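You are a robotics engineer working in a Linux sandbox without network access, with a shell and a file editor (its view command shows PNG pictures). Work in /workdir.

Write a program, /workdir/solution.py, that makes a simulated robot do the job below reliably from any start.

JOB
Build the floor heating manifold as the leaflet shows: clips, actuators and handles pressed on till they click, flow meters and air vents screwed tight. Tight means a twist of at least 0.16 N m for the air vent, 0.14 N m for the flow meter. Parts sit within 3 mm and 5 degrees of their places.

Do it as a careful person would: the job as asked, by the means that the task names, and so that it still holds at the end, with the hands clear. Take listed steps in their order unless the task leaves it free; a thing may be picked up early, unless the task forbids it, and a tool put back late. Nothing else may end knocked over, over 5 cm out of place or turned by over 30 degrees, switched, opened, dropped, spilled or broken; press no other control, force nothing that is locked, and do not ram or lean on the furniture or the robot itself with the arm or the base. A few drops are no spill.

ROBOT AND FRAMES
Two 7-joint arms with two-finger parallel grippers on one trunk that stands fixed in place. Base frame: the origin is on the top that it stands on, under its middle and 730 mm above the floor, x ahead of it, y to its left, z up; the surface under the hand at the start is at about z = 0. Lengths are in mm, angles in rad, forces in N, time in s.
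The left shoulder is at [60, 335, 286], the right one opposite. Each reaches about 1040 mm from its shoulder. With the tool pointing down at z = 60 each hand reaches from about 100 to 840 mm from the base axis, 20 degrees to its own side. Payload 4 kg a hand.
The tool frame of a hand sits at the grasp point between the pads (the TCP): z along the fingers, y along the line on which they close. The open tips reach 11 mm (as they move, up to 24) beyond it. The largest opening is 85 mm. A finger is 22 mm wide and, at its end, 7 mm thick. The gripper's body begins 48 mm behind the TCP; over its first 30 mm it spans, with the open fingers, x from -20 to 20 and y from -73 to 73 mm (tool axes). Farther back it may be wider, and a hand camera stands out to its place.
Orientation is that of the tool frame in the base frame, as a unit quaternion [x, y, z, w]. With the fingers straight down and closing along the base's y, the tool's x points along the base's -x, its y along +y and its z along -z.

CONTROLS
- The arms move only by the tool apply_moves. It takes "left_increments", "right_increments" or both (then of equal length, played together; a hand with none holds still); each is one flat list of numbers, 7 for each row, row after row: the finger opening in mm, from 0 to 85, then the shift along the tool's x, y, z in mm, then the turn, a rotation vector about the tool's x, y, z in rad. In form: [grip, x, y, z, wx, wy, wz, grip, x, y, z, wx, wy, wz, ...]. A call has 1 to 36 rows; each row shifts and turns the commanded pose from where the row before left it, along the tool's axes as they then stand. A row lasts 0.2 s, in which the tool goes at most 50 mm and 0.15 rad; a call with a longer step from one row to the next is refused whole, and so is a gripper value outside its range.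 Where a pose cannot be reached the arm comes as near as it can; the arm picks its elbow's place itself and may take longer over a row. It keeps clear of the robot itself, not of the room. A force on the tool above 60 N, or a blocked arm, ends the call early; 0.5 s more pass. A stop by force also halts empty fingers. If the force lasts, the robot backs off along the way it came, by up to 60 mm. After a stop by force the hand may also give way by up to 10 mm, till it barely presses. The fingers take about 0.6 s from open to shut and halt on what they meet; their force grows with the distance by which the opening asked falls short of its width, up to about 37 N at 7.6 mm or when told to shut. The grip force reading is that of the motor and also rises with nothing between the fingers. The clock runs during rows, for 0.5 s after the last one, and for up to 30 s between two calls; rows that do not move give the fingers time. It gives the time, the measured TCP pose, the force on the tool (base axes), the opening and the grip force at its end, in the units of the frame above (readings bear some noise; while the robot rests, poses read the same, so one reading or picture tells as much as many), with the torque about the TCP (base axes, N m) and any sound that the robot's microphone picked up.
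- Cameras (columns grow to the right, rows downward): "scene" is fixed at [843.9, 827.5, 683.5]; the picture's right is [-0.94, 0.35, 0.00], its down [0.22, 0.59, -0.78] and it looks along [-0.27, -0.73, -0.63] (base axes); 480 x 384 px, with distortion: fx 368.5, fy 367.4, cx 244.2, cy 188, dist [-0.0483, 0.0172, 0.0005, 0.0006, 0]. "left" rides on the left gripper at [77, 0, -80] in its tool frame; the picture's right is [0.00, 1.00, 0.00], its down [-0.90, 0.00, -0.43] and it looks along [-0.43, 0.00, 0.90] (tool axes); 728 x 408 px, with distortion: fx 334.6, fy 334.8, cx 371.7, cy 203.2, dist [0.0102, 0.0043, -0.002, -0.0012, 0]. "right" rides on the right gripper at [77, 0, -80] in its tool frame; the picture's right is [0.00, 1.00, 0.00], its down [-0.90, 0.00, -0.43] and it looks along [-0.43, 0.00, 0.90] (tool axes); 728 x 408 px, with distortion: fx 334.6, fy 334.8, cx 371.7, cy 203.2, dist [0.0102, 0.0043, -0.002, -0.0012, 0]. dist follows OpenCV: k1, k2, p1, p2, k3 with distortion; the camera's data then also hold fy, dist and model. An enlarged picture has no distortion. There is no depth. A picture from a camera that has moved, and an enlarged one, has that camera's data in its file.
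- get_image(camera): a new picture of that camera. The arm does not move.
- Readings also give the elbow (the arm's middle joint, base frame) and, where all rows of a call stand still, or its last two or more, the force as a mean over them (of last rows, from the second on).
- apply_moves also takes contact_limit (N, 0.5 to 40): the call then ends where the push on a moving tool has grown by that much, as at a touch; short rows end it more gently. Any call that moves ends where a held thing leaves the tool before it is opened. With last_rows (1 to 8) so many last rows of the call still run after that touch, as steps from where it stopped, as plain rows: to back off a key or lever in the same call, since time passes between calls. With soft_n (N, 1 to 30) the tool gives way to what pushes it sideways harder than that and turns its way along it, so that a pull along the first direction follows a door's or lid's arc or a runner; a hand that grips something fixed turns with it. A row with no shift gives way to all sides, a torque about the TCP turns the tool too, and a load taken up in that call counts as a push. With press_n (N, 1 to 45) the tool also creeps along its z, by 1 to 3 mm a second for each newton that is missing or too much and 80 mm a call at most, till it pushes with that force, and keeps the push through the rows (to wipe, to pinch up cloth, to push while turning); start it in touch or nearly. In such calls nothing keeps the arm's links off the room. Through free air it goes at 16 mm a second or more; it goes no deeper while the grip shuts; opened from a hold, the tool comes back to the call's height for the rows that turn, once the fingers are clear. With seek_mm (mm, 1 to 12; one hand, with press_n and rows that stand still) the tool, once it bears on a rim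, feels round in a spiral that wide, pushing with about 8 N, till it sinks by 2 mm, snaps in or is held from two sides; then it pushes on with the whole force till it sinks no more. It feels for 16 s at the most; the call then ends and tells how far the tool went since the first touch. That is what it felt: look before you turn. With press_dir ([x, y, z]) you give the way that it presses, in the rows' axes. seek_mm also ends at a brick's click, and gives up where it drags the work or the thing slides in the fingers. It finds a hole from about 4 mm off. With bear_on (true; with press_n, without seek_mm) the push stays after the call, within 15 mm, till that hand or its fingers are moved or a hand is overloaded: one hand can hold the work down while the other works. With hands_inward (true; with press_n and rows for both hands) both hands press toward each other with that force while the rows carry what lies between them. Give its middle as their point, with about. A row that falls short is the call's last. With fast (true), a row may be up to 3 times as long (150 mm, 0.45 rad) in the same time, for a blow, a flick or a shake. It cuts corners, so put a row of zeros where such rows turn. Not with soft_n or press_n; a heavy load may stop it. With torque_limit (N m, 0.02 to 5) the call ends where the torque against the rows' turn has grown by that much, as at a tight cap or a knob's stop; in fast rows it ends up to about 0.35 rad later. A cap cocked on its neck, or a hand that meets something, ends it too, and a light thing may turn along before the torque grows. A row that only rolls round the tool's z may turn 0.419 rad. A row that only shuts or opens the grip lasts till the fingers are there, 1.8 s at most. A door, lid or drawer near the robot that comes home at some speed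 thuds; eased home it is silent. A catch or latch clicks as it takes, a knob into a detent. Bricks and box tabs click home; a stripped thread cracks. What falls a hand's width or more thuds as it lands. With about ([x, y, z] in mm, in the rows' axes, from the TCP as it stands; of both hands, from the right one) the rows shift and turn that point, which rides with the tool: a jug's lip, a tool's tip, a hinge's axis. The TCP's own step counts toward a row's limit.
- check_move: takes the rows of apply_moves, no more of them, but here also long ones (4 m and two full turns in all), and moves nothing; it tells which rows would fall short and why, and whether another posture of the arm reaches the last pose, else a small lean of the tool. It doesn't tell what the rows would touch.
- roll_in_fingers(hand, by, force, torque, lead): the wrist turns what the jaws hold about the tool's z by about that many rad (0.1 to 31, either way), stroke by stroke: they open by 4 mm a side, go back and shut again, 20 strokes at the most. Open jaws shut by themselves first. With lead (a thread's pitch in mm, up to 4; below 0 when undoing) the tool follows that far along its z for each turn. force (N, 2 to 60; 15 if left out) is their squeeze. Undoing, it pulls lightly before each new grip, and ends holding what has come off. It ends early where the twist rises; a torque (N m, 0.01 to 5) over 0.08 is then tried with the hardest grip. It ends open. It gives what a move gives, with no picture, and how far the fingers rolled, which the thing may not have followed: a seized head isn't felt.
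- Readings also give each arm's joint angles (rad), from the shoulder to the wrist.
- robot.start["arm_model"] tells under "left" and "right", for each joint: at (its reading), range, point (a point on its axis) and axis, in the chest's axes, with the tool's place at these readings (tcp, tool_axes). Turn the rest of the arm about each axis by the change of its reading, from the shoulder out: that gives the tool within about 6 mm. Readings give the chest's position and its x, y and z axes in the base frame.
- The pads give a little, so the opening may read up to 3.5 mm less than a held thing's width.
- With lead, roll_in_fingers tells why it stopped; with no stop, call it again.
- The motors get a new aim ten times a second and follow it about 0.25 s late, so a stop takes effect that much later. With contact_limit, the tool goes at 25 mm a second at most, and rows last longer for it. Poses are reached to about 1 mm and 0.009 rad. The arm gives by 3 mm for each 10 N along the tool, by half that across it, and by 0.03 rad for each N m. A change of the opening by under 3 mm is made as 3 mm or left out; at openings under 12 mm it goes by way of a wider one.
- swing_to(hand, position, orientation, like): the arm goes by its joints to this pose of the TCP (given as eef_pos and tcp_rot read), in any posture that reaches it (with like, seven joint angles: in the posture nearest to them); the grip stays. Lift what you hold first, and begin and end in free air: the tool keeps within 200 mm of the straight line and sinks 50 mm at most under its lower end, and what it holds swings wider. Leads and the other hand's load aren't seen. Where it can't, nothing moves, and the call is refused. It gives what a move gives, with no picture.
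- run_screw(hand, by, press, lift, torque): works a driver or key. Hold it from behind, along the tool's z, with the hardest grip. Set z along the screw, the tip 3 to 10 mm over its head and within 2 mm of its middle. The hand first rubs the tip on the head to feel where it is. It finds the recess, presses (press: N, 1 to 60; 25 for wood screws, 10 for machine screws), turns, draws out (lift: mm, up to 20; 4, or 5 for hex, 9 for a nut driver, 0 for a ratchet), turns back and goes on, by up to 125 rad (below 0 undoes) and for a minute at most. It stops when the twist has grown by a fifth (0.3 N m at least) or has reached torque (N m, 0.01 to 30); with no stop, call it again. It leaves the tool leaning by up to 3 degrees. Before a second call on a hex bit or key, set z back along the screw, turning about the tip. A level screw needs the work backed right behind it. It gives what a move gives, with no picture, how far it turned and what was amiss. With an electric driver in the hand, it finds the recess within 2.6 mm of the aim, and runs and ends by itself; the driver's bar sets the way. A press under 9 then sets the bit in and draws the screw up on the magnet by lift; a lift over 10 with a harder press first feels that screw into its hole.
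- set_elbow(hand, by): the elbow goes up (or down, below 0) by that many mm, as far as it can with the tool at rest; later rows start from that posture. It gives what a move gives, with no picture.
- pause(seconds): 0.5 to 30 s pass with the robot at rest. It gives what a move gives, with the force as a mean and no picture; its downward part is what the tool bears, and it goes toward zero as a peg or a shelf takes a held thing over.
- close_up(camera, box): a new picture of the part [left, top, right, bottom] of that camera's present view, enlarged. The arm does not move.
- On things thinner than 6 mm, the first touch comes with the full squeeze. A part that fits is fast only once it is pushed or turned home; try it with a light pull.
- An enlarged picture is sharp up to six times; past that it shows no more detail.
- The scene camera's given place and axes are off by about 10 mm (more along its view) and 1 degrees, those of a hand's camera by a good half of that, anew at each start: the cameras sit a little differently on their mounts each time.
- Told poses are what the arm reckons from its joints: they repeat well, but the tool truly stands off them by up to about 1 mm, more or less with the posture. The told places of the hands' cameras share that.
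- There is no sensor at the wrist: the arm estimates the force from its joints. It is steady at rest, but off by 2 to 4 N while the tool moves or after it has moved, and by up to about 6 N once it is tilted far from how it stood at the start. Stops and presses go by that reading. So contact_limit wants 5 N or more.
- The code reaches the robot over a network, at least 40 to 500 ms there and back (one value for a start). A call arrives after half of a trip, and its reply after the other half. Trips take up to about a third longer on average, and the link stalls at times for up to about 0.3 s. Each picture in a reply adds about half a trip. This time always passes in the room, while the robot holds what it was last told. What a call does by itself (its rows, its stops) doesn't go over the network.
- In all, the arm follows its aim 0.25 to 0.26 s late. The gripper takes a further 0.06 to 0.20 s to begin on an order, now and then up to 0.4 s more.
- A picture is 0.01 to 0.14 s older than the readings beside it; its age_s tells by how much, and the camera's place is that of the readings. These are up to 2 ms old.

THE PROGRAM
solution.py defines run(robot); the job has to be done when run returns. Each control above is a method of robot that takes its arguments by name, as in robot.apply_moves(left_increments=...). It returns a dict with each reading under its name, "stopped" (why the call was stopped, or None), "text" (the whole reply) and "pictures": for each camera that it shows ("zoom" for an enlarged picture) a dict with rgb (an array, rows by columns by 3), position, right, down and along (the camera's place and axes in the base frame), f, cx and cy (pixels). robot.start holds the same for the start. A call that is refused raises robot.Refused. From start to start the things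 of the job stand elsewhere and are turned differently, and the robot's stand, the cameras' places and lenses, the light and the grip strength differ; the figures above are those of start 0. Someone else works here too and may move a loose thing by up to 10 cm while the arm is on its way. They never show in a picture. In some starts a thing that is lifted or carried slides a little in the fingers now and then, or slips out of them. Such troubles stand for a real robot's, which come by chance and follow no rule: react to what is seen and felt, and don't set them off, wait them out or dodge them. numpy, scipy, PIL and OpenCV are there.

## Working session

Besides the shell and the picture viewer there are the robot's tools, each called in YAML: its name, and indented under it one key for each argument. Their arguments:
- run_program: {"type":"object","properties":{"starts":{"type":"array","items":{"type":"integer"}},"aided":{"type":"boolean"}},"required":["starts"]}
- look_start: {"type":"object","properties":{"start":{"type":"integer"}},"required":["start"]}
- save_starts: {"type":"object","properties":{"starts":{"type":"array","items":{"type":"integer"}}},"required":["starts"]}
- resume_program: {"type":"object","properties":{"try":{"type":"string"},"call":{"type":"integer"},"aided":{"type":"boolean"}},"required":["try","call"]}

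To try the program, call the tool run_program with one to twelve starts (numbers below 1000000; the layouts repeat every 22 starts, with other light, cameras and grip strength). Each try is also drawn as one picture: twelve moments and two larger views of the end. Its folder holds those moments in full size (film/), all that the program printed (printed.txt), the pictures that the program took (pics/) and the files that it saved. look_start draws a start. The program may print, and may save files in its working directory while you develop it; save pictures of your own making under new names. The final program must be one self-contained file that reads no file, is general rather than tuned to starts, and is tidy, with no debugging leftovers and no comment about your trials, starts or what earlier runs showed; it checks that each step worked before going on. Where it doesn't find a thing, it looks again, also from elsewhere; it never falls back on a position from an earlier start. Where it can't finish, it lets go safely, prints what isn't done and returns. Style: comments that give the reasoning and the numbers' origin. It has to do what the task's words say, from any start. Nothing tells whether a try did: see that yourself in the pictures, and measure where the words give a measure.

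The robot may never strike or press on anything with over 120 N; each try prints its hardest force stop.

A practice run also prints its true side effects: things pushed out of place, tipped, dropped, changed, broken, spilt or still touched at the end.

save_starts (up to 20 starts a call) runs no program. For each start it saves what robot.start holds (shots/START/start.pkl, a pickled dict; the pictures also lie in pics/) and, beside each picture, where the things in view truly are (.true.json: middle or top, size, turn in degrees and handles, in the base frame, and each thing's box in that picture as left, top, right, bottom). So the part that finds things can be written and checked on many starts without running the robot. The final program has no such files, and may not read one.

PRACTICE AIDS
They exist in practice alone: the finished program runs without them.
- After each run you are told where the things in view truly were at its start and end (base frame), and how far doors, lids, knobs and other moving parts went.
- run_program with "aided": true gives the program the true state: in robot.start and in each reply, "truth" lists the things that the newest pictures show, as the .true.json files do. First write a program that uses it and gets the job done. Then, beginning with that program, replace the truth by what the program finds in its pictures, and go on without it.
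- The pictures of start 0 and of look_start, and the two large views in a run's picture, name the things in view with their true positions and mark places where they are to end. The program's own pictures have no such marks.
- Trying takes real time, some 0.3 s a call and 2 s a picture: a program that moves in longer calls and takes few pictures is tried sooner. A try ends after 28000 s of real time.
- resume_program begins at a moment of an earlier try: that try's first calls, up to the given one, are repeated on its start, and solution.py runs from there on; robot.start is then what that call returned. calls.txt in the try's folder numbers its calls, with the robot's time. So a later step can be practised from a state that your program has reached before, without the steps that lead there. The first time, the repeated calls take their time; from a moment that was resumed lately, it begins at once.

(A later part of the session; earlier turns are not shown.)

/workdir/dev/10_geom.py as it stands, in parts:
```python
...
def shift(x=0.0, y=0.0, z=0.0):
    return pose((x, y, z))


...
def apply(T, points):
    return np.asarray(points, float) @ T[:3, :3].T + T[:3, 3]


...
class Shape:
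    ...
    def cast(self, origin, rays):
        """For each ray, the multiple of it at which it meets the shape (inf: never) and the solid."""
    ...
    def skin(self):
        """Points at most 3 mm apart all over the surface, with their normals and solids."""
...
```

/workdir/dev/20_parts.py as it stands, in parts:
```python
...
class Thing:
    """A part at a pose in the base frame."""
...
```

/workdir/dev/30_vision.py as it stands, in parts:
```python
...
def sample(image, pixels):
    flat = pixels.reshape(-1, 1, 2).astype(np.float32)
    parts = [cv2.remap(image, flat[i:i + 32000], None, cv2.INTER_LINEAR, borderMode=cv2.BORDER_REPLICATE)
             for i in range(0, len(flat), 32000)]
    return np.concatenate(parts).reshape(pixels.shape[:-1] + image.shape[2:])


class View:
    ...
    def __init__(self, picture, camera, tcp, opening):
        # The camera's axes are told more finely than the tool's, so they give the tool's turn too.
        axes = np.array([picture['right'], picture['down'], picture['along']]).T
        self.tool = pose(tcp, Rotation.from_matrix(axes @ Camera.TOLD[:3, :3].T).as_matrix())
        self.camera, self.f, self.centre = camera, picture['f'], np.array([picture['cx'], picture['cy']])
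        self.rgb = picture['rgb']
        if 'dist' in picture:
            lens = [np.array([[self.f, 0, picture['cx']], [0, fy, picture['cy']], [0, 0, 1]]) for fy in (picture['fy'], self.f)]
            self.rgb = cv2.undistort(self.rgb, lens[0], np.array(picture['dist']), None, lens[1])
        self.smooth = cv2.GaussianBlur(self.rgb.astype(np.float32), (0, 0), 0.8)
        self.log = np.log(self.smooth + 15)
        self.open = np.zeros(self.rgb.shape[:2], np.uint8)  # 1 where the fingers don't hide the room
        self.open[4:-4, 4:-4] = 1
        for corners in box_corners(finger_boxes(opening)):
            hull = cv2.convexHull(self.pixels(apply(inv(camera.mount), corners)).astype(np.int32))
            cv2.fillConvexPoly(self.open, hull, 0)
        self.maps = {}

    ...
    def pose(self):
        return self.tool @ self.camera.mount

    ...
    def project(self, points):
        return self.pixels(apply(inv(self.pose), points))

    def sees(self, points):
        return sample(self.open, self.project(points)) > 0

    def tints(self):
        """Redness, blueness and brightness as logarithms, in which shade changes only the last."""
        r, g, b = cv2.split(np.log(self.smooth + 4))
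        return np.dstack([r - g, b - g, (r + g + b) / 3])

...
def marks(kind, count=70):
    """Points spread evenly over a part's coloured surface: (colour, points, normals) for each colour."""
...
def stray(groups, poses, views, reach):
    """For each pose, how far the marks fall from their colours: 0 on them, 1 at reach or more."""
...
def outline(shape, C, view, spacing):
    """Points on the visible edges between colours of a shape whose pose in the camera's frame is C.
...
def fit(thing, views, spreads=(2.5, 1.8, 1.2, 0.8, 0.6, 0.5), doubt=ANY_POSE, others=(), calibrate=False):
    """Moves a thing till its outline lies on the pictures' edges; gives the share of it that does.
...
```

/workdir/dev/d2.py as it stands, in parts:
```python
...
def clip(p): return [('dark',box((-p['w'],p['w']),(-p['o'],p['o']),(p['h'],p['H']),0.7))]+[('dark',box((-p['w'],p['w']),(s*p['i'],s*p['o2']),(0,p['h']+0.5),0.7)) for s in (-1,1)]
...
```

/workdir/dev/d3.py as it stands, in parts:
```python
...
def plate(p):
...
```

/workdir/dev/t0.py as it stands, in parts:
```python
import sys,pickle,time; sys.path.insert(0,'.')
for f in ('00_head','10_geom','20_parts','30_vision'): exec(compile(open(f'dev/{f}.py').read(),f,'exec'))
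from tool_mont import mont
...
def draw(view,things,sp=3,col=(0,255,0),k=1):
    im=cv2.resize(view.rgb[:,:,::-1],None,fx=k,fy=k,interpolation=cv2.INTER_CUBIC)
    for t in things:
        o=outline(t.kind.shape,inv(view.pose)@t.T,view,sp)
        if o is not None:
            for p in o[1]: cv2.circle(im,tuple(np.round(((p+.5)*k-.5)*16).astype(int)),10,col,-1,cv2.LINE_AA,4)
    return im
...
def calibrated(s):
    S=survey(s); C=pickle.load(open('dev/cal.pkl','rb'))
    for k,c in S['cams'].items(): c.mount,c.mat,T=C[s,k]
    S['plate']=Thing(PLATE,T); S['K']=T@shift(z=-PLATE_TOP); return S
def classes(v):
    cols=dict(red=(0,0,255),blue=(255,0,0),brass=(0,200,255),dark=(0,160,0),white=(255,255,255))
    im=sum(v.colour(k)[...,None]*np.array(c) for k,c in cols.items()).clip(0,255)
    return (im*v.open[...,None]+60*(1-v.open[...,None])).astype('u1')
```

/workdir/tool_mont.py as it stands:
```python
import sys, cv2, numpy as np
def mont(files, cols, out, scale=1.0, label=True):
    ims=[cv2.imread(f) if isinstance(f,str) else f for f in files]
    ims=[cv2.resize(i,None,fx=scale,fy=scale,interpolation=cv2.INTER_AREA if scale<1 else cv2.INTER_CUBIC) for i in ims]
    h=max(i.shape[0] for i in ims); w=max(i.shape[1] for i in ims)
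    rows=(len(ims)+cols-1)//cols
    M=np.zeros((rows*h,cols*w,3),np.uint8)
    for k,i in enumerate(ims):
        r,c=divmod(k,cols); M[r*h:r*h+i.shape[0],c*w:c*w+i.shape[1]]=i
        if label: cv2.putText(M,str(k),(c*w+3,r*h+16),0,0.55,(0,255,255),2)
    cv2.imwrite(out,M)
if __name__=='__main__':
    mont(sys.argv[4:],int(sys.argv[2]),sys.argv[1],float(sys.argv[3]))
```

View /workdir/v/m1.png

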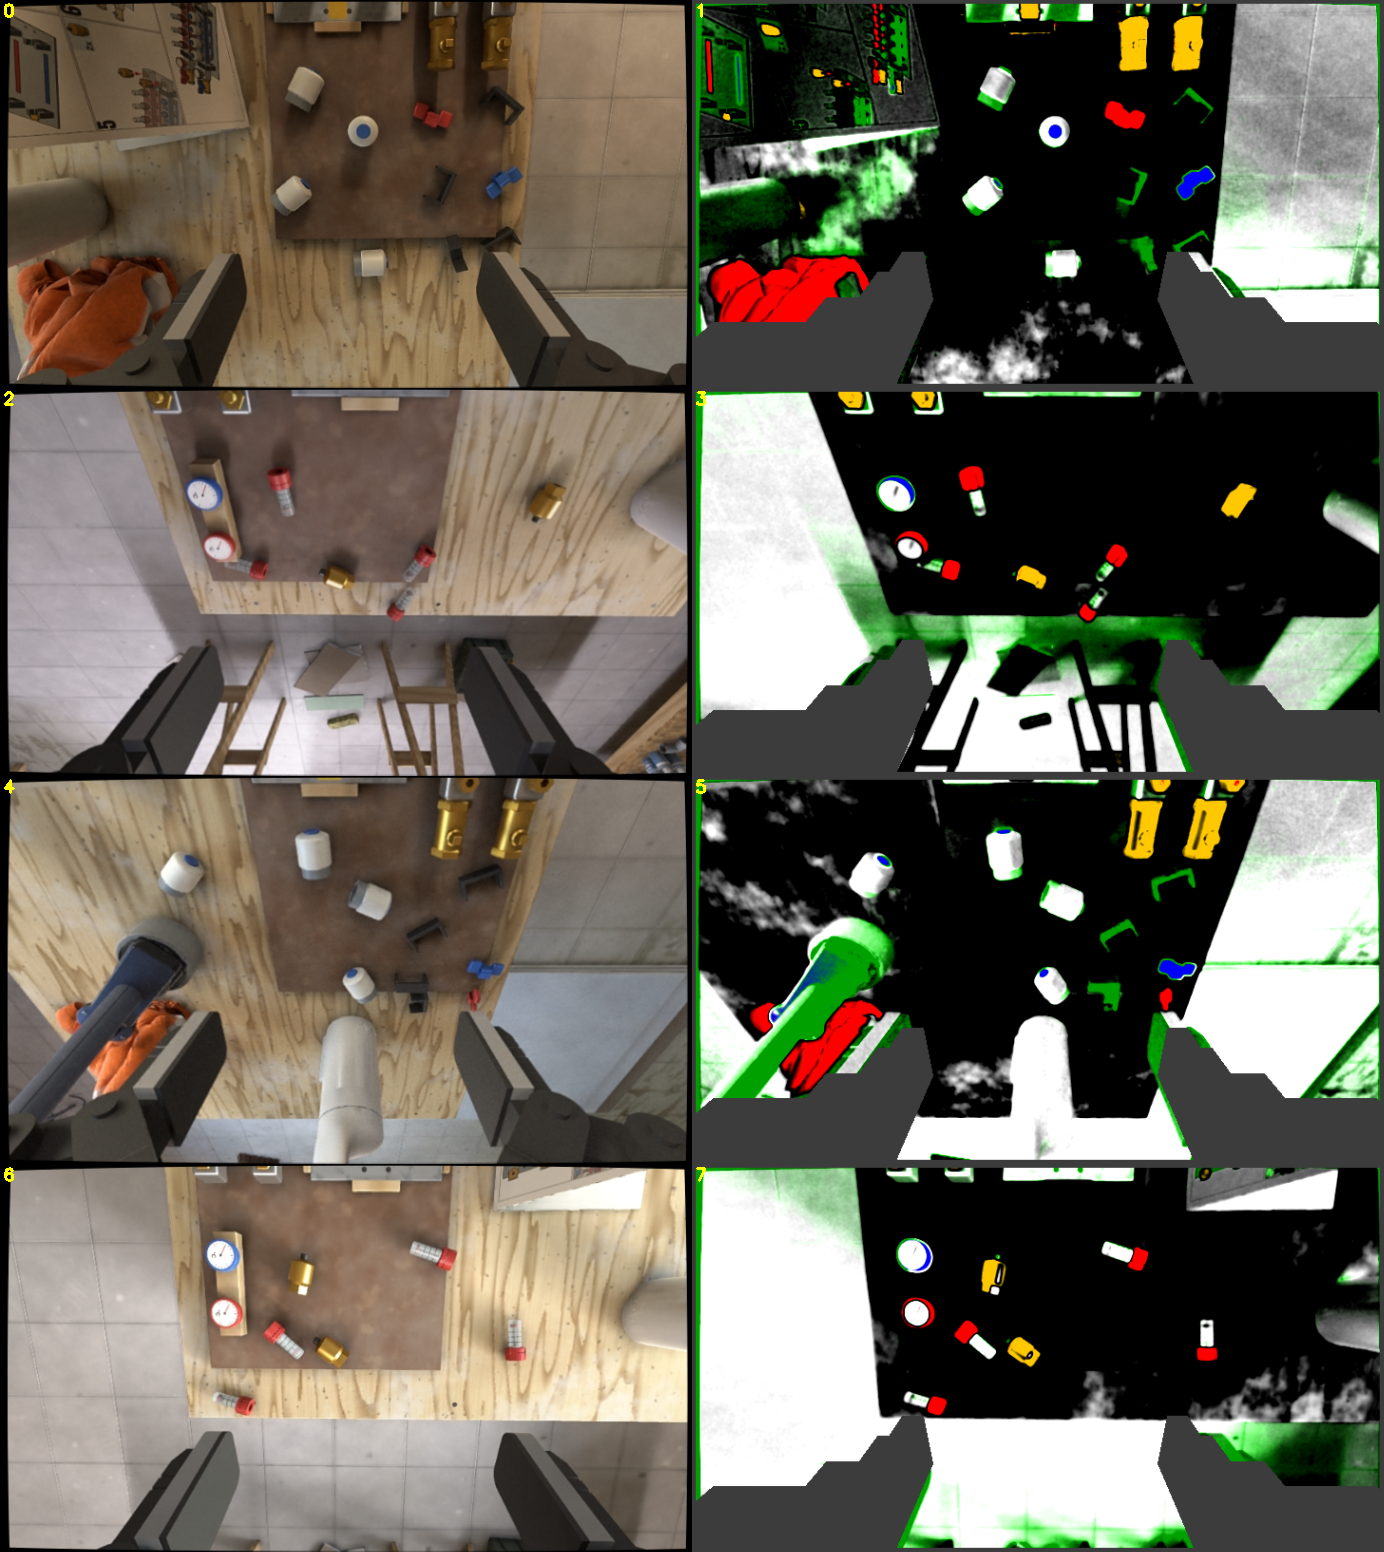

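```bash
cd /workdir; python3 - <<'EOF'
s=open('dev/30_vision.py').read()
s=s.replace("""        self.rgb = picture['rgb']
        if 'dist' in picture:
            lens = [np.array([[self.f, 0, picture['cx']], [0, fy, picture['cy']], [0, 0, 1]]) for fy in (picture['fy'], self.f)]
            self.rgb = cv2.undistort(self.rgb, lens[0], np.array(picture['dist']), None, lens[1])
""","""        rgba = cv2.cvtColor(picture['rgb'], cv2.COLOR_RGB2RGBA)
        if 'dist' in picture:
            lens = [np.array([[self.f, 0, picture['cx']], [0, fy, picture['cy']], [0, 0, 1]]) for fy in (picture['fy'], self.f)]
            rgba = cv2.undistort(rgba, lens[0], np.array(picture['dist']), None, lens[1])
        self.rgb = rgba[..., :3]
""").replace("""        self.open = np.zeros(self.rgb.shape[:2], np.uint8)  # 1 where the fingers don't hide the room
        self.open[4:-4, 4:-4] = 1
""","""        # 1 where the picture shows the room: not at its border, nor behind the fingers
        self.open = cv2.erode(rgba[..., 3] // 255, np.ones((7, 7)), borderValue=0)
""")
open('dev/30_vision.py','w').write(s)
EOF
cat > dev/35_find.py <<'EOF'
# ---------------------------------------------------------------------------------------------
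# The bench: what stands where.
# ---------------------------------------------------------------------------------------------

class Bench:
    """The kit's frame, and what is known to stand and lie on the table."""

    TABLE = (-760, 480), (-276, 420)  # the part of the table top that is searched

    def __init__(self, plate):
        self.frame = plate.T @ shift(z=-PLATE_TOP)
        self.plate = plate
        self.bars = {}
        self.fitted = []
        self.loose = []

    def local(self, points):
        return apply(inv(self.frame), points)

    def within(self, points, area, margin=0.0):
        local = self.local(points)
        return np.all([(local[..., i] > lo + margin) & (local[..., i] < hi - margin) for i, (lo, hi) in enumerate(area)], axis=0)

    def ground(self, points, margin=0.0):
        return MAT_TOP * self.within(points, MAT, margin)


def is_same(kind, A, B, mm, rad):
    """Whether two poses of a part differ by less than that, its symmetry aside."""
    return (np.linalg.norm(apply(A, kind.shape.middle) - apply(B, kind.shape.middle)) < mm
            and A[:3, 2] @ B[:3, 2] > np.cos(rad) and (kind.fold == ROUND or abs(A[:3, 0] @ B[:3, 0]) > np.cos(rad)))


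def overlap(a, b):
    """The share of a's surface that lies well inside b."""
    if np.linalg.norm(a.middle - b.middle) > a.kind.shape.radius + b.kind.shape.radius:
        return 0.0
    return np.mean(b.kind.shape.gap(apply(inv(b.T) @ a.T, a.kind.shape.skin[0][::7])) < 0.5)


def guesses(kind, seed, views, bench, rng, count=5):
    """A few unlike poses near a point, in which the part's colours match the views."""
    groups, shape = marks(kind), kind.shape
    points = np.vstack([g[1] for g in groups]) - shape.middle

    def heights(turns, middles):
        surface = points @ turns.transpose(0, 2, 1) + middles[:, None]
        return (surface[..., 2] - bench.ground(surface, 2)).min(1)

    def cost(turns, middles, reach):
        poses = np.tile(np.eye(4), (len(turns), 1, 1))
        poses[:, :3, :3], poses[:, :3, 3] = turns, middles - turns @ shape.middle
        height = heights(turns, middles)
        return poses, stray(groups, poses, views, reach) + 0.02 * np.maximum(-1 - height, 0) + 0.003 * np.maximum(height - 2, 0)

    # Most parts lie on a side, so half of the trial poses do; the others lean any way.
    sides = Rotation.create_group('O')[rng.integers(24, size=700)]
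    turns = np.concatenate([(Rotation.from_rotvec(np.outer(rng.uniform(0, 7, 700), Z)) * sides).as_matrix(),
                            Rotation.random(700, random_state=rng).as_matrix()])
    middles = seed + rng.normal(0, 10, (len(turns), 3))
    middles[:, 2] -= heights(turns, middles)
    best = np.argsort(cost(turns, middles, 12)[1])[:30]
    turns, middles, lines = turns[best], middles[best], np.arange(30)
    for size in (1, 0.8, 0.6, 0.45, 0.3, 0.2):
        steps = rng.normal(0, size, (30, 14, 6)) * [5, 5, 2, 0.3, 0.3, 0.3]
        steps[:, 0] = 0
        turns = Rotation.from_rotvec(steps[..., 3:].reshape(-1, 3)).as_matrix() @ np.repeat(turns, 14, axis=0)
        middles = (middles[:, None] + steps[..., :3]).reshape(-1, 3)
        poses, costs = cost(turns, middles, 4 + 8 * size)
        best = 14 * lines + costs.reshape(30, 14).argmin(1)
        turns, middles, poses, costs = turns[best], middles[best], poses[best], costs[best]
    chosen = []
    for i in np.argsort(costs):
        if costs[i] < min(0.4, costs.min() + 0.15) and not any(is_same(kind, poses[i], T, 8, 0.45) for T in chosen):
            chosen.append(poses[i])
    return [Thing(kind, T) for T in chosen[:count]]


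def refine(thing, views, others=(), **options):
    """Fits a thing's outline; gives how well edges and colours then agree with it (a true fit: over GOOD)."""
    others = [o for o in others if np.linalg.norm(o.middle - thing.middle) < o.kind.shape.radius + 70]
    share = fit(thing, views, others=others, **options)
    return share - stray(marks(thing.kind), thing.T[None], views, 4)[0]


GOOD = 0.35


def seeds(colour, views, bench, centre, radius):
    """Points near a centre where the views agree on a small patch of a colour, the clearest first."""
    steps = np.arange(-radius, radius + 1, 4.0)
    grid = np.stack([*np.meshgrid(steps, steps), np.zeros((len(steps),) * 2)], axis=2) + [centre[0], centre[1], 0]
    grid[..., 2] = bench.ground(grid) + (19 if colour == 'white' else 12)
    votes, count = np.zeros((2, len(steps), len(steps)), np.float32)
    for view in views:
        pixels = view.project(grid)
        shown = sample(view.open, pixels)
        votes += shown * sample(view.colour(colour), pixels)
        count += shown
    votes /= np.maximum(count, 1)
    votes = cv2.GaussianBlur(votes ** 2, (0, 0), 1.5) - cv2.GaussianBlur(votes ** 2, (0, 0), 9)
    votes *= (count >= min(2, len(views))) & bench.within(grid, bench.TABLE, 3) & (np.linalg.norm(grid[..., :2] - centre[:2], axis=2) < radius)
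    peaks = (votes == cv2.dilate(votes, np.ones((7, 7)))) & (votes > (0.3 if colour == 'white' else 0.08))
    return grid[peaks][np.argsort(-votes[peaks])]


def find_parts(views, bench, centre, radius, known):
    """The loose parts within a radius, other than the known things."""
    rng, found = np.random.default_rng(0), []
    for colour in ('blue', 'red', 'brass', 'white', 'dark'):
        for seed in seeds(colour, views, bench, centre, radius):
            there = known + found
            if any(t.kind.shape.gap(apply(inv(t.T), [seed]))[0] < 5 for t in there):
                continue
            near = [v for v in views if v.sees(seed[None])[0]]
            near = sorted(near, key=lambda v: np.linalg.norm(v.pose[:3, 3] - seed) / v.f)[:4]
            trials = [t for kind in LOOSE if colour == kind.colour or (colour, kind) == ('blue', ACTUATOR) for t in guesses(kind, seed, near, bench, rng)]
            for thing in trials:
                thing.quality = refine(thing, near, there) - 2 * max([overlap(thing, t) for t in there], default=0)
            best = max(trials, key=lambda t: t.quality, default=None)
            DEBUG.append((colour, seed, sorted(trials, key=lambda t: -t.quality)))
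            if best and best.quality > GOOD:
                found.append(best)
    return found
EOF
sed -i "s/'30_vision')/'30_vision','35_find')/" dev/t0.py; echo 'DEBUG=[]' >> dev/t0.py
cat > dev/t3.py <<'EOF'
exec(open('dev/t0.py').read())
N={'saddle clip':'clip','loop actuator':'actuator'}
ims=[]
for s in map(int,sys.argv[1:]):
    S=calibrated(s); B=Bench(S['plate']); K=B.frame
    known=[B.plate]+[Thing(BARS[c],K@shift(0,v,66)) for c,v in (('red',-128.5),('blue',-194.5))]
    allf=[]; t0=time.time(); DEBUG.clear()
    for side,sg in (('left',1),('right',-1)):
        vs=S['get']('area',side); f=find_parts(vs,B,apply(K,[sg*380,0,0]),340,known+allf); allf+=f
        ims.append(draw(vs[0],f,k=1)[:330])
    out=[]; used=[]
    for t in S['truth']:
        if 'bar' in t['name']: continue
        c=[f for f in allf if f.kind.name.endswith(N.get(t['name'],t['name'].split()[-1]))]
        f=min(c,key=lambda f:np.linalg.norm(f.middle-t['centre']),default=None); e=np.linalg.norm(f.middle-t['centre']) if f else 99
        dt=np.degrees(f.tilt)-t['tilt'] if f else 0
        if e>2.5 or abs(dt)>6: out.append('%s %s tilt %d: e=%.0f dt=%.0f q=%.2f'%(t['name'],B.local(t['centre']).round(),t['tilt'],e,dt,f.quality if f else 0))
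    cnt={k.name:sum(f.kind is k for f in allf)-n for k,n in LOOSE.items()}
    print(s,'%.0fs'%(time.time()-t0),len(DEBUG),'seeds; extra',{k:v for k,v in cnt.items() if v},'q',' '.join('%s%d'%(f.kind.name[:2],100*f.quality) for f in allf))
    print('   rejected',' '.join('%s%d'%(d[2][0].kind.name[:2],100*d[2][0].quality) for d in DEBUG if d[2] and 0.15<d[2][0].quality<=GOOD))
    for o in out: print('    ',o)
mont(ims[:8],2,'v/m1.png',1)
EOF
(python3 dev/t3.py 5 6 7 8 9 > v/b.txt 2>&1 &  python3 dev/t3.py 0 1 2 3 4 ; wait; cat v/b.txt)
```

```text
0 15s 66 seeds; extra {'clip': -4, 'flow meter': -1, 'red handle': 2, 'red thermometer': 1, 'blue thermometer': -1} q fl73 re45 fl53 fl71 re36 ai44 ai39 bl77 re83 re46 re41 ac65 ac54 ac70 ac55
   rejected cl22 cl24 cl23 cl27 cl20 cl29 cl30 cl19 cl23 cl29 cl31 cl16 cl22 cl30 cl20 cl22 cl17
     dial thermometer [ 244. -189.   36.] tilt 0: e=71 dt=5 q=0.36
     saddle clip [-468. -169.   23.] tilt 160: e=99 dt=0 q=0.00
     saddle clip [-457. -238.   11.] tilt 90: e=99 dt=0 q=0.00
     saddle clip [-366. -139.   25.] tilt 90: e=99 dt=0 q=0.00
     saddle clip [-259. -218.   25.] tilt 90: e=99 dt=0 q=0.00
     flow meter [450. -55.  10.] tilt 97: e=141 dt=-1 q=0.72
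1 13s 65 seeds; extra {'clip': -4, 'air vent': -2, 'red handle': 1, 'blue thermometer': -1} q fl75 fl72 fl75 fl62 re38 bl62 re68 re49 ac45 ac38 ac38 ac64
   rejected ai17 ai25 cl24 cl27 cl17 cl25 cl15 cl18
     dial thermometer [ 245. -188.   36.] tilt 0: e=71 dt=3 q=0.39
     saddle clip [-258. -145.   24.] tilt 90: e=99 dt=0 q=0.00
     saddle clip [-479. -221.   15.] tilt 180: e=99 dt=0 q=0.00
     saddle clip [-364. -166.   25.] tilt 90: e=99 dt=0 q=0.00
     saddle clip [-319. -116.   24.] tilt 90: e=99 dt=0 q=0.00
     air vent [188. -75.  30.] tilt 90: e=99 dt=0 q=0.00
     air vent [301. -57.  30.] tilt 90: e=99 dt=0 q=0.00
2 12s 52 seeds; extra {'clip': -3, 'air vent': -1, 'actuator': -1, 'red thermometer': 1, 'blue thermometer': -1} q fl71 fl76 fl76 fl75 re38 ai39 bl57 ac53 re78 re41 ac61 ac53 cl35
   rejected bl15 ai29 cl21 cl28 cl30 cl26 cl31 cl28 cl16
     dial thermometer [ 317. -187.   37.] tilt 0: e=18 dt=170 q=0.39
     dial thermometer [ 247. -187.   37.] tilt 0: e=76 dt=170 q=0.39
     saddle clip [-271. -145.   24.] tilt 90: e=3 dt=-0 q=0.35
     saddle clip [-313. -115.   29.] tilt 0: e=50 dt=90 q=0.35
     saddle clip [-347. -212.   24.] tilt 90: e=100 dt=-0 q=0.35
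     saddle clip [-431. -144.   24.] tilt 90: e=157 dt=-0 q=0.35
     flow meter [197. -73.  26.] tilt 97: e=3 dt=-4 q=0.77
     air vent [190.  21.  30.] tilt 90: e=169 dt=-3 q=0.39
     loop actuator [-306.  154.   18.] tilt 91: e=176 dt=-0 q=0.54
3 11s 52 seeds; extra {'clip': -3, 'flow meter': -2, 'air vent': -2, 'red handle': 2, 'blue thermometer': -1} q re49 fl62 fl51 re38 bl82 ac70 re81 re48 ac62 ac59 ac58 cl42
   rejected re22 cl21 cl29 cl18 cl30 cl19 cl18 cl16 cl29 cl30 cl16 cl18
     dial thermometer [ 315. -188.   36.] tilt 0: e=933 dt=60 q=0.48
     dial thermometer [ 245. -188.   36.] tilt 0: e=875 dt=60 q=0.48
     saddle clip [-265. -113.   29.] tilt 0: e=223 dt=65 q=0.42
     saddle clip [-315. -100.   24.] tilt 90: e=188 dt=-25 q=0.42
     saddle clip [-477.  -70.   14.] tilt 180: e=149 dt=-115 q=0.42
     flow meter [438.  61.  11.] tilt 97: e=84 dt=-5 q=0.52
     flow meter [ 359. -169.   26.] tilt 97: e=126 dt=-2 q=0.63
     air vent [269. 228.  14.] tilt 90: e=99 dt=0 q=0.00
     air vent [375. -41.  30.] tilt 90: e=99 dt=0 q=0.00
4 13s 64 seeds; extra {'clip': -4, 'air vent': -1, 'actuator': 1, 'blue thermometer': -1} q fl77 fl76 fl71 fl71 ai42 bl69 re77 re42 ac63 ac66 ac53 ac51 ac53
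   rejected re32 ai33 cl19 cl16 cl30
     dial thermometer [ 316. -187.   36.] tilt 0: e=941 dt=92 q=0.43
     dial thermometer [ 246. -187.   36.] tilt 0: e=882 dt=92 q=0.43
     saddle clip [-359. -164.   25.] tilt 90: e=99 dt=0 q=0.00
     saddle clip [-356. -229.   22.] tilt 70: e=99 dt=0 q=0.00
     saddle clip [-378.  -75.   25.] tilt 90: e=99 dt=0 q=0.00
     saddle clip [-468.  -85.   23.] tilt 159: e=99 dt=0 q=0.00
     air vent [262. -18.  29.] tilt 90: e=90 dt=-4 q=0.43
5 15s 68 seeds; extra {'clip': -4, 'air vent': -2, 'red handle': 1, 'red thermometer': 1, 'blue thermometer': -1} q fl73 fl70 fl68 fl53 re36 bl68 re52 re43 re51 ac63 ac66 ac66 ac64
   rejected ai25 ai29 ai34 cl24 cl19 cl33
     dial thermometer [ 244. -190.   37.] tilt 0: e=70 dt=2 q=0.36
     saddle clip [-264. -160.   25.] tilt 90: e=99 dt=0 q=0.00
     saddle clip [-423. -100.   24.] tilt 90: e=99 dt=0 q=0.00
     saddle clip [-409. -173.   25.] tilt 90: e=99 dt=0 q=0.00
     saddle clip [-473. -214.   10.] tilt 90: e=99 dt=0 q=0.00
     air vent [ 188. -177.   31.] tilt 90: e=99 dt=0 q=0.00
     air vent [ 363. -106.   30.] tilt 90: e=99 dt=0 q=0.00
6 12s 72 seeds; extra {'clip': 1, 'flow meter': -3, 'air vent': -1, 'actuator': -1, 'red handle': 3, 'blue thermometer': -1} q re74 re72 fl71 re36 ai41 bl75 ac75 re48 re49 ac63 ac62 cl35 cl40 cl46 cl36 cl36
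   rejected ai34 ai32 ac33 ac15 cl21 cl29 cl32 cl22 cl27 cl28 cl30 cl31 cl28 cl21 cl16
     dial thermometer [ 314. -189.   37.] tilt 0: e=17 dt=171 q=0.37
     dial thermometer [ 245. -189.   37.] tilt 0: e=72 dt=171 q=0.37
     saddle clip [-466. -134.   17.] tilt 90: e=131 dt=1 q=0.46
     saddle clip [-415. -114.   29.] tilt 0: e=82 dt=91 q=0.46
     flow meter [ 439. -231.   12.] tilt 97: e=137 dt=74 q=0.37
     flow meter [ 127. -256.   12.] tilt 97: e=198 dt=-5 q=0.71
     flow meter [ 381. -136.   27.] tilt 99: e=90 dt=72 q=0.37
     air vent [188. -76.  30.] tilt 90: e=1 dt=9 q=0.42
     air vent [375. -55.  31.] tilt 90: e=188 dt=9 q=0.42
7 14s 59 seeds; extra {'clip': -3, 'flow meter': -1, 'air vent': -2, 'red handle': 3, 'red thermometer': -1, 'blue thermometer': -1} q fl75 re47 fl64 fl69 bl70 ac76 ac68 re78 re44 re45 ac74 ac66 cl37
   rejected re22 ai24 ai18 cl25 cl26 cl17 cl32 cl19 cl20
     dial thermometer [ 314. -189.   37.] tilt 0: e=99 dt=0 q=0.00
     dial thermometer [ 244. -189.   37.] tilt 0: e=99 dt=0 q=0.00
     saddle clip [-395. -238.   21.] tilt 72: e=395 dt=30 q=0.37
     saddle clip [-273. -214.   25.] tilt 90: e=309 dt=12 q=0.37
     saddle clip [-366. -114.   29.] tilt 0: e=287 dt=102 q=0.37
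     saddle clip [-422. -151.   25.] tilt 90: e=354 dt=12 q=0.37
     flow meter [408.   8.  21.] tilt 120: e=61 dt=-28 q=0.65
     air vent [234.  34.  30.] tilt 90: e=99 dt=0 q=0.00
     air vent [ 287. -100.   30.] tilt 90: e=99 dt=0 q=0.00
8 12s 57 seeds; extra {'clip': -4, 'flow meter': -1, 'air vent': -2, 'red handle': 2, 'blue thermometer': -1} q fl47 fl72 fl71 re45 re36 bl61 re52 re44 ac63 ac70 ac68 ac69
   rejected ai29 cl30 cl21 cl33 cl24 cl30 cl28 cl31 cl21 cl25 cl18
     dial thermometer [ 245. -188.   36.] tilt 0: e=69 dt=2 q=0.36
     saddle clip [-265. -114.   29.] tilt 0: e=99 dt=0 q=0.00
     saddle clip [-349. -127.   25.] tilt 90: e=99 dt=0 q=0.00
     saddle clip [-386. -194.   25.] tilt 90: e=99 dt=0 q=0.00
     saddle clip [-441.  -75.   25.] tilt 90: e=99 dt=0 q=0.00
     flow meter [351. 198.  10.] tilt 97: e=168 dt=-3 q=0.72
     air vent [265. -95.  30.] tilt 90: e=99 dt=0 q=0.00
     air vent [364. -59.  30.] tilt 90: e=99 dt=0 q=0.00
9 15s 78 seeds; extra {'clip': -2, 'air vent': -2, 'actuator': -1, 'red handle': 1, 'blue handle': -1, 'red thermometer': -1} q fl68 fl69 fl61 fl67 bl40 re64 re51 ac60 ac52 ac52 cl39 cl44
   rejected cl22 cl27 re32 ac34 cl33 cl24 cl24 cl25 cl28 cl22 cl22 cl22 cl23 cl19 cl17
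     dial thermometer [ 315. -189.   36.] tilt 0: e=784 dt=137 q=0.41
     dial thermometer [ 245. -189.   36.] tilt 0: e=714 dt=137 q=0.41
     saddle clip [-389. -113.   25.] tilt 90: e=90 dt=5 q=0.39
     saddle clip [-391. -176.   25.] tilt 90: e=115 dt=1 q=0.45
     air vent [392.  61.  29.] tilt 90: e=99 dt=0 q=0.00
     air vent [340. -82.  29.] tilt 90: e=99 dt=0 q=0.00
```

```bash
cd /workdir; cat >> dev/t0.py <<'EOF'
def crop(view,P,things=(),size=90,k=3,cls=False,out=200):
    c=view.project(np.array(P,float)); h=size/2*view.f/np.linalg.norm(view.pose[:3,3]-P); sc=out/(2*h)
    M=np.array([[sc,0,out/2-sc*c[0]],[0,sc,out/2-sc*c[1]]])
    im=cv2.warpAffine(classes(view) if cls else np.ascontiguousarray(view.rgb[:,:,::-1]),M,(out,out),flags=cv2.INTER_CUBIC)
    if not cls: im=(255*(im/255.)**0.7).astype('u1')
    for t in things:
        o=outline(t.kind.shape,inv(view.pose)@t.T,view,max(1.5,5/sc))
        if o is not None:
            for p in o[1]: cv2.circle(im,tuple(np.round((M@[*p,1])*16).astype(int)),12,(0,255,0),-1,cv2.LINE_AA,4)
    return im
EOF
cat > dev/t4.py <<'EOF'
exec(open('dev/t0.py').read())
ims=[]
for s,P in eval(sys.argv[1]):
    S=calibrated(s); B=Bench(S['plate']); K=B.frame; DEBUG.clear()
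    known=[B.plate]+[Thing(BARS[c],K@shift(0,v,66)) for c,v in (('red',-128.5),('blue',-194.5))]
    vs=S['get']('area','left' if P[0]>0 else 'right'); P=apply(K,P)
    f=find_parts(vs,B,P,40,known)
    tr=sorted([t for d in DEBUG for t in d[2]],key=lambda t:-t.quality)
    print(s,len(DEBUG),' '.join('%s %.2f/%.2f'%(t.kind.name[:5],t.quality,stray(marks(t.kind),t.T[None],vs,4)[0]) for t in tr[:6]))
    for v in vs: ims+=[crop(v,P,tr[:1]),crop(v,P,cls=True)]
mont(ims,6,'v/m1.png',1,False)
EOF
python3 dev/t4.py "[(1,(188,-75,30)),(1,(-258,-145,24)),(0,(-468,-169,23)),(0,(450,-55,10)),(3,(438,61,11)),(7,(-395,-238,21))]"
```

```text
1 2 air v 0.24/0.20 air v 0.19/0.26 air v 0.14/0.25 air v 0.07/0.28 air v 0.01/0.26
1 1 clip 0.27/0.19 clip 0.25/0.24 clip 0.11/0.25 clip 0.00/0.32 clip -0.05/0.32
0 1 clip 0.37/0.23 clip 0.16/0.15 clip 0.11/0.18 clip 0.10/0.14 clip 0.04/0.17
0 2 red h 0.47/0.13 red h 0.42/0.13 red h 0.41/0.12 flow  0.29/0.09 flow  0.28/0.11 red h 0.25/0.15
3 2 red h 0.36/0.15 flow  0.34/0.27 red h 0.22/0.19 red h 0.20/0.19 red h 0.17/0.18 red h 0.13/0.20
7 2 clip 0.13/0.36 actua 0.08/0.06 actua 0.04/0.06 actua 0.03/0.07 actua 0.01/0.10 actua -0.02/0.07
```

View /workdir/v/m1.png

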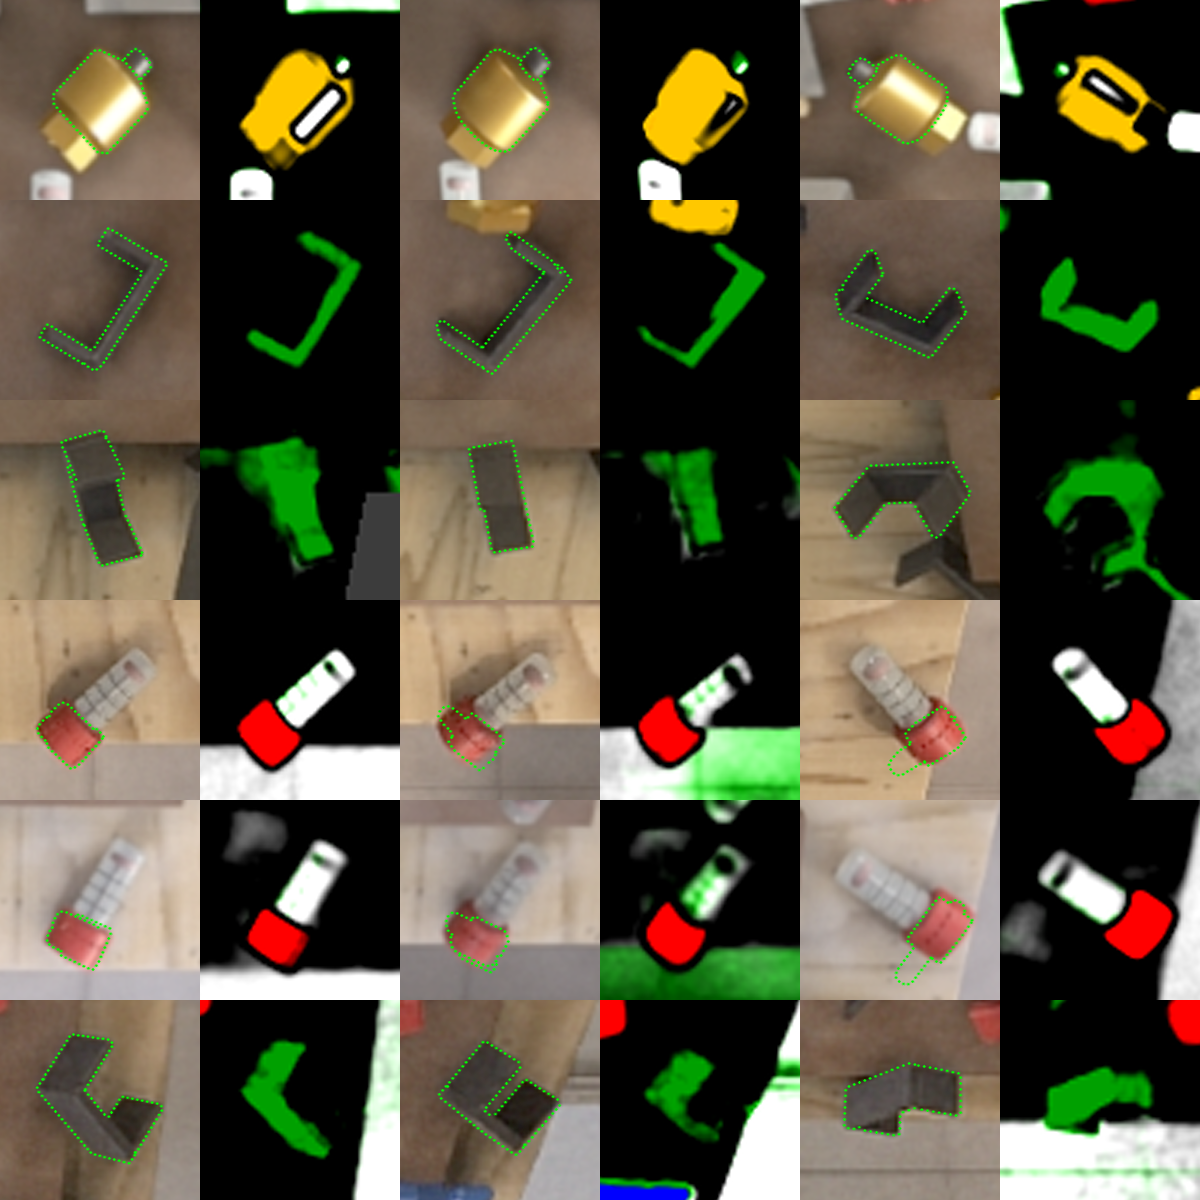

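```bash
cd /workdir; cat > dev/t5.py <<'EOF'
exec(open('dev/t0.py').read())
GOOD=0.05
N={'saddle clip':CLIP,'loop actuator':ACTUATOR,'flow meter':METER,'air vent':VENT}
D={}; FITS={}
for s in range(10):
    S=calibrated(s); B=Bench(S['plate']); rng=np.random.default_rng(0)
    for t in S['truth']:
        if t['name'] not in N: continue
        P=np.array(t['centre']); vs=S['get']('area','left' if B.local(P)[0]>0 else 'right'); vs=[v for v in vs if v.sees(P[None])[0]]
        tr=guesses(N[t['name']],P,vs,B,rng,8)
        for x in tr: x.quality=refine(x,vs)
        tr=[x for x in tr if np.linalg.norm(x.middle-P)<2.5 and abs(np.degrees(x.tilt)-t['tilt'])<8]
        if not tr: continue
        x=max(tr,key=lambda x:x.quality); FITS.setdefault(s,[]).append((x.kind.name,x.T))
        for v in vs:
            c=v.project(P).astype(int); uu,vv=np.meshgrid(np.arange(-45,46)+c[0],np.arange(-45,46)+c[1]); px=np.stack([uu,vv],-1).astype(float)
            Ci=inv(x.T)@v.pose; hit=x.kind.shape.cast(Ci[:3,3],np.c_[(px.reshape(-1,2)-v.centre)/v.f,np.ones(91*91)]@Ci[:3,:3].T)[1].reshape(91,91)
            T=sample(v.tints(),px)-v.camera.mat; op=sample(v.open,px)>0; cols=np.array([str(c) for c in x.kind.shape.colours]+['room'])[hit]
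            for col in set(cols.ravel()):
                m=cv2.erode((cols==col).astype('u1'),np.ones((3,3) if col!='room' else (5,5)))>0
                if col=='room': m&=cv2.dilate((hit>=0).astype('u1'),np.ones((15,15)))>0
                D.setdefault((x.kind.name,col),[]).append(T[m&op])
D={k:np.vstack(v) for k,v in D.items()}; pickle.dump((D,FITS),open('dev/col.pkl','wb'))
def plot(A,Bk,fx,fy,rx,ry,name):
    im=np.zeros((300,400,3),'u1')
    for ch,X_ in ((1,A),(2,Bk)):
        H=np.histogram2d(fy(X_),fx(X_),(75,100),(ry,rx))[0][::-1]; im[...,ch]=cv2.resize((np.sqrt(H/H.max())*400).clip(0,255).astype('u1'),(400,300),interpolation=0)
    for x in np.arange(-3,3,.2 if rx[1]-rx[0]<2 else .5):
        u=int((x-rx[0])/(rx[1]-rx[0])*400); im[:,u:u+1]|=50 if u>=0 else 0; cv2.putText(im,'%.1f'%x,(u,295),0,.35,(255,255,255))
    for y in np.arange(-3,3,.5):
        u=int(300-(y-ry[0])/(ry[1]-ry[0])*300); im[u:u+1]|=50 if u>=0 else 0; cv2.putText(im,'%.1f'%y,(0,u),0,.35,(255,255,255))
    cv2.putText(im,name,(60,14),0,.5,(255,255,255)); return im
room=np.vstack([v for k,v in D.items() if k[1]=='room']); c=lambda X:X[:,1]-X[:,0]; y=lambda X:X[:,2]; a=lambda X:X[:,0]; b=lambda X:X[:,1]
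ims=[plot(D[k],room,c,y,(-.6,.9),(-1.5,1.6),str(k)+' b-a,y') for k in (('clip','dark'),('actuator','white'),('actuator','grey'),('flow meter','glass'))]
ims+=[plot(D['air vent','brass'],room,b,y,(-2,.6),(-1.5,1.6),'brass b,y'),plot(np.vstack([D['air vent','brass'],D['flow meter','red'],D['actuator','blue']]),room,b,a,(-2,1.2),(-1.3,1.5),'b,a')]
mont(ims,3,'v/m1.png',1,False); print({s:len(f) for s,f in FITS.items()})
EOF
python3 dev/t5.py
```

```text
{0: 11, 1: 10, 2: 8, 3: 11, 4: 9, 5: 8, 6: 7, 7: 11, 8: 10, 9: 12}
```

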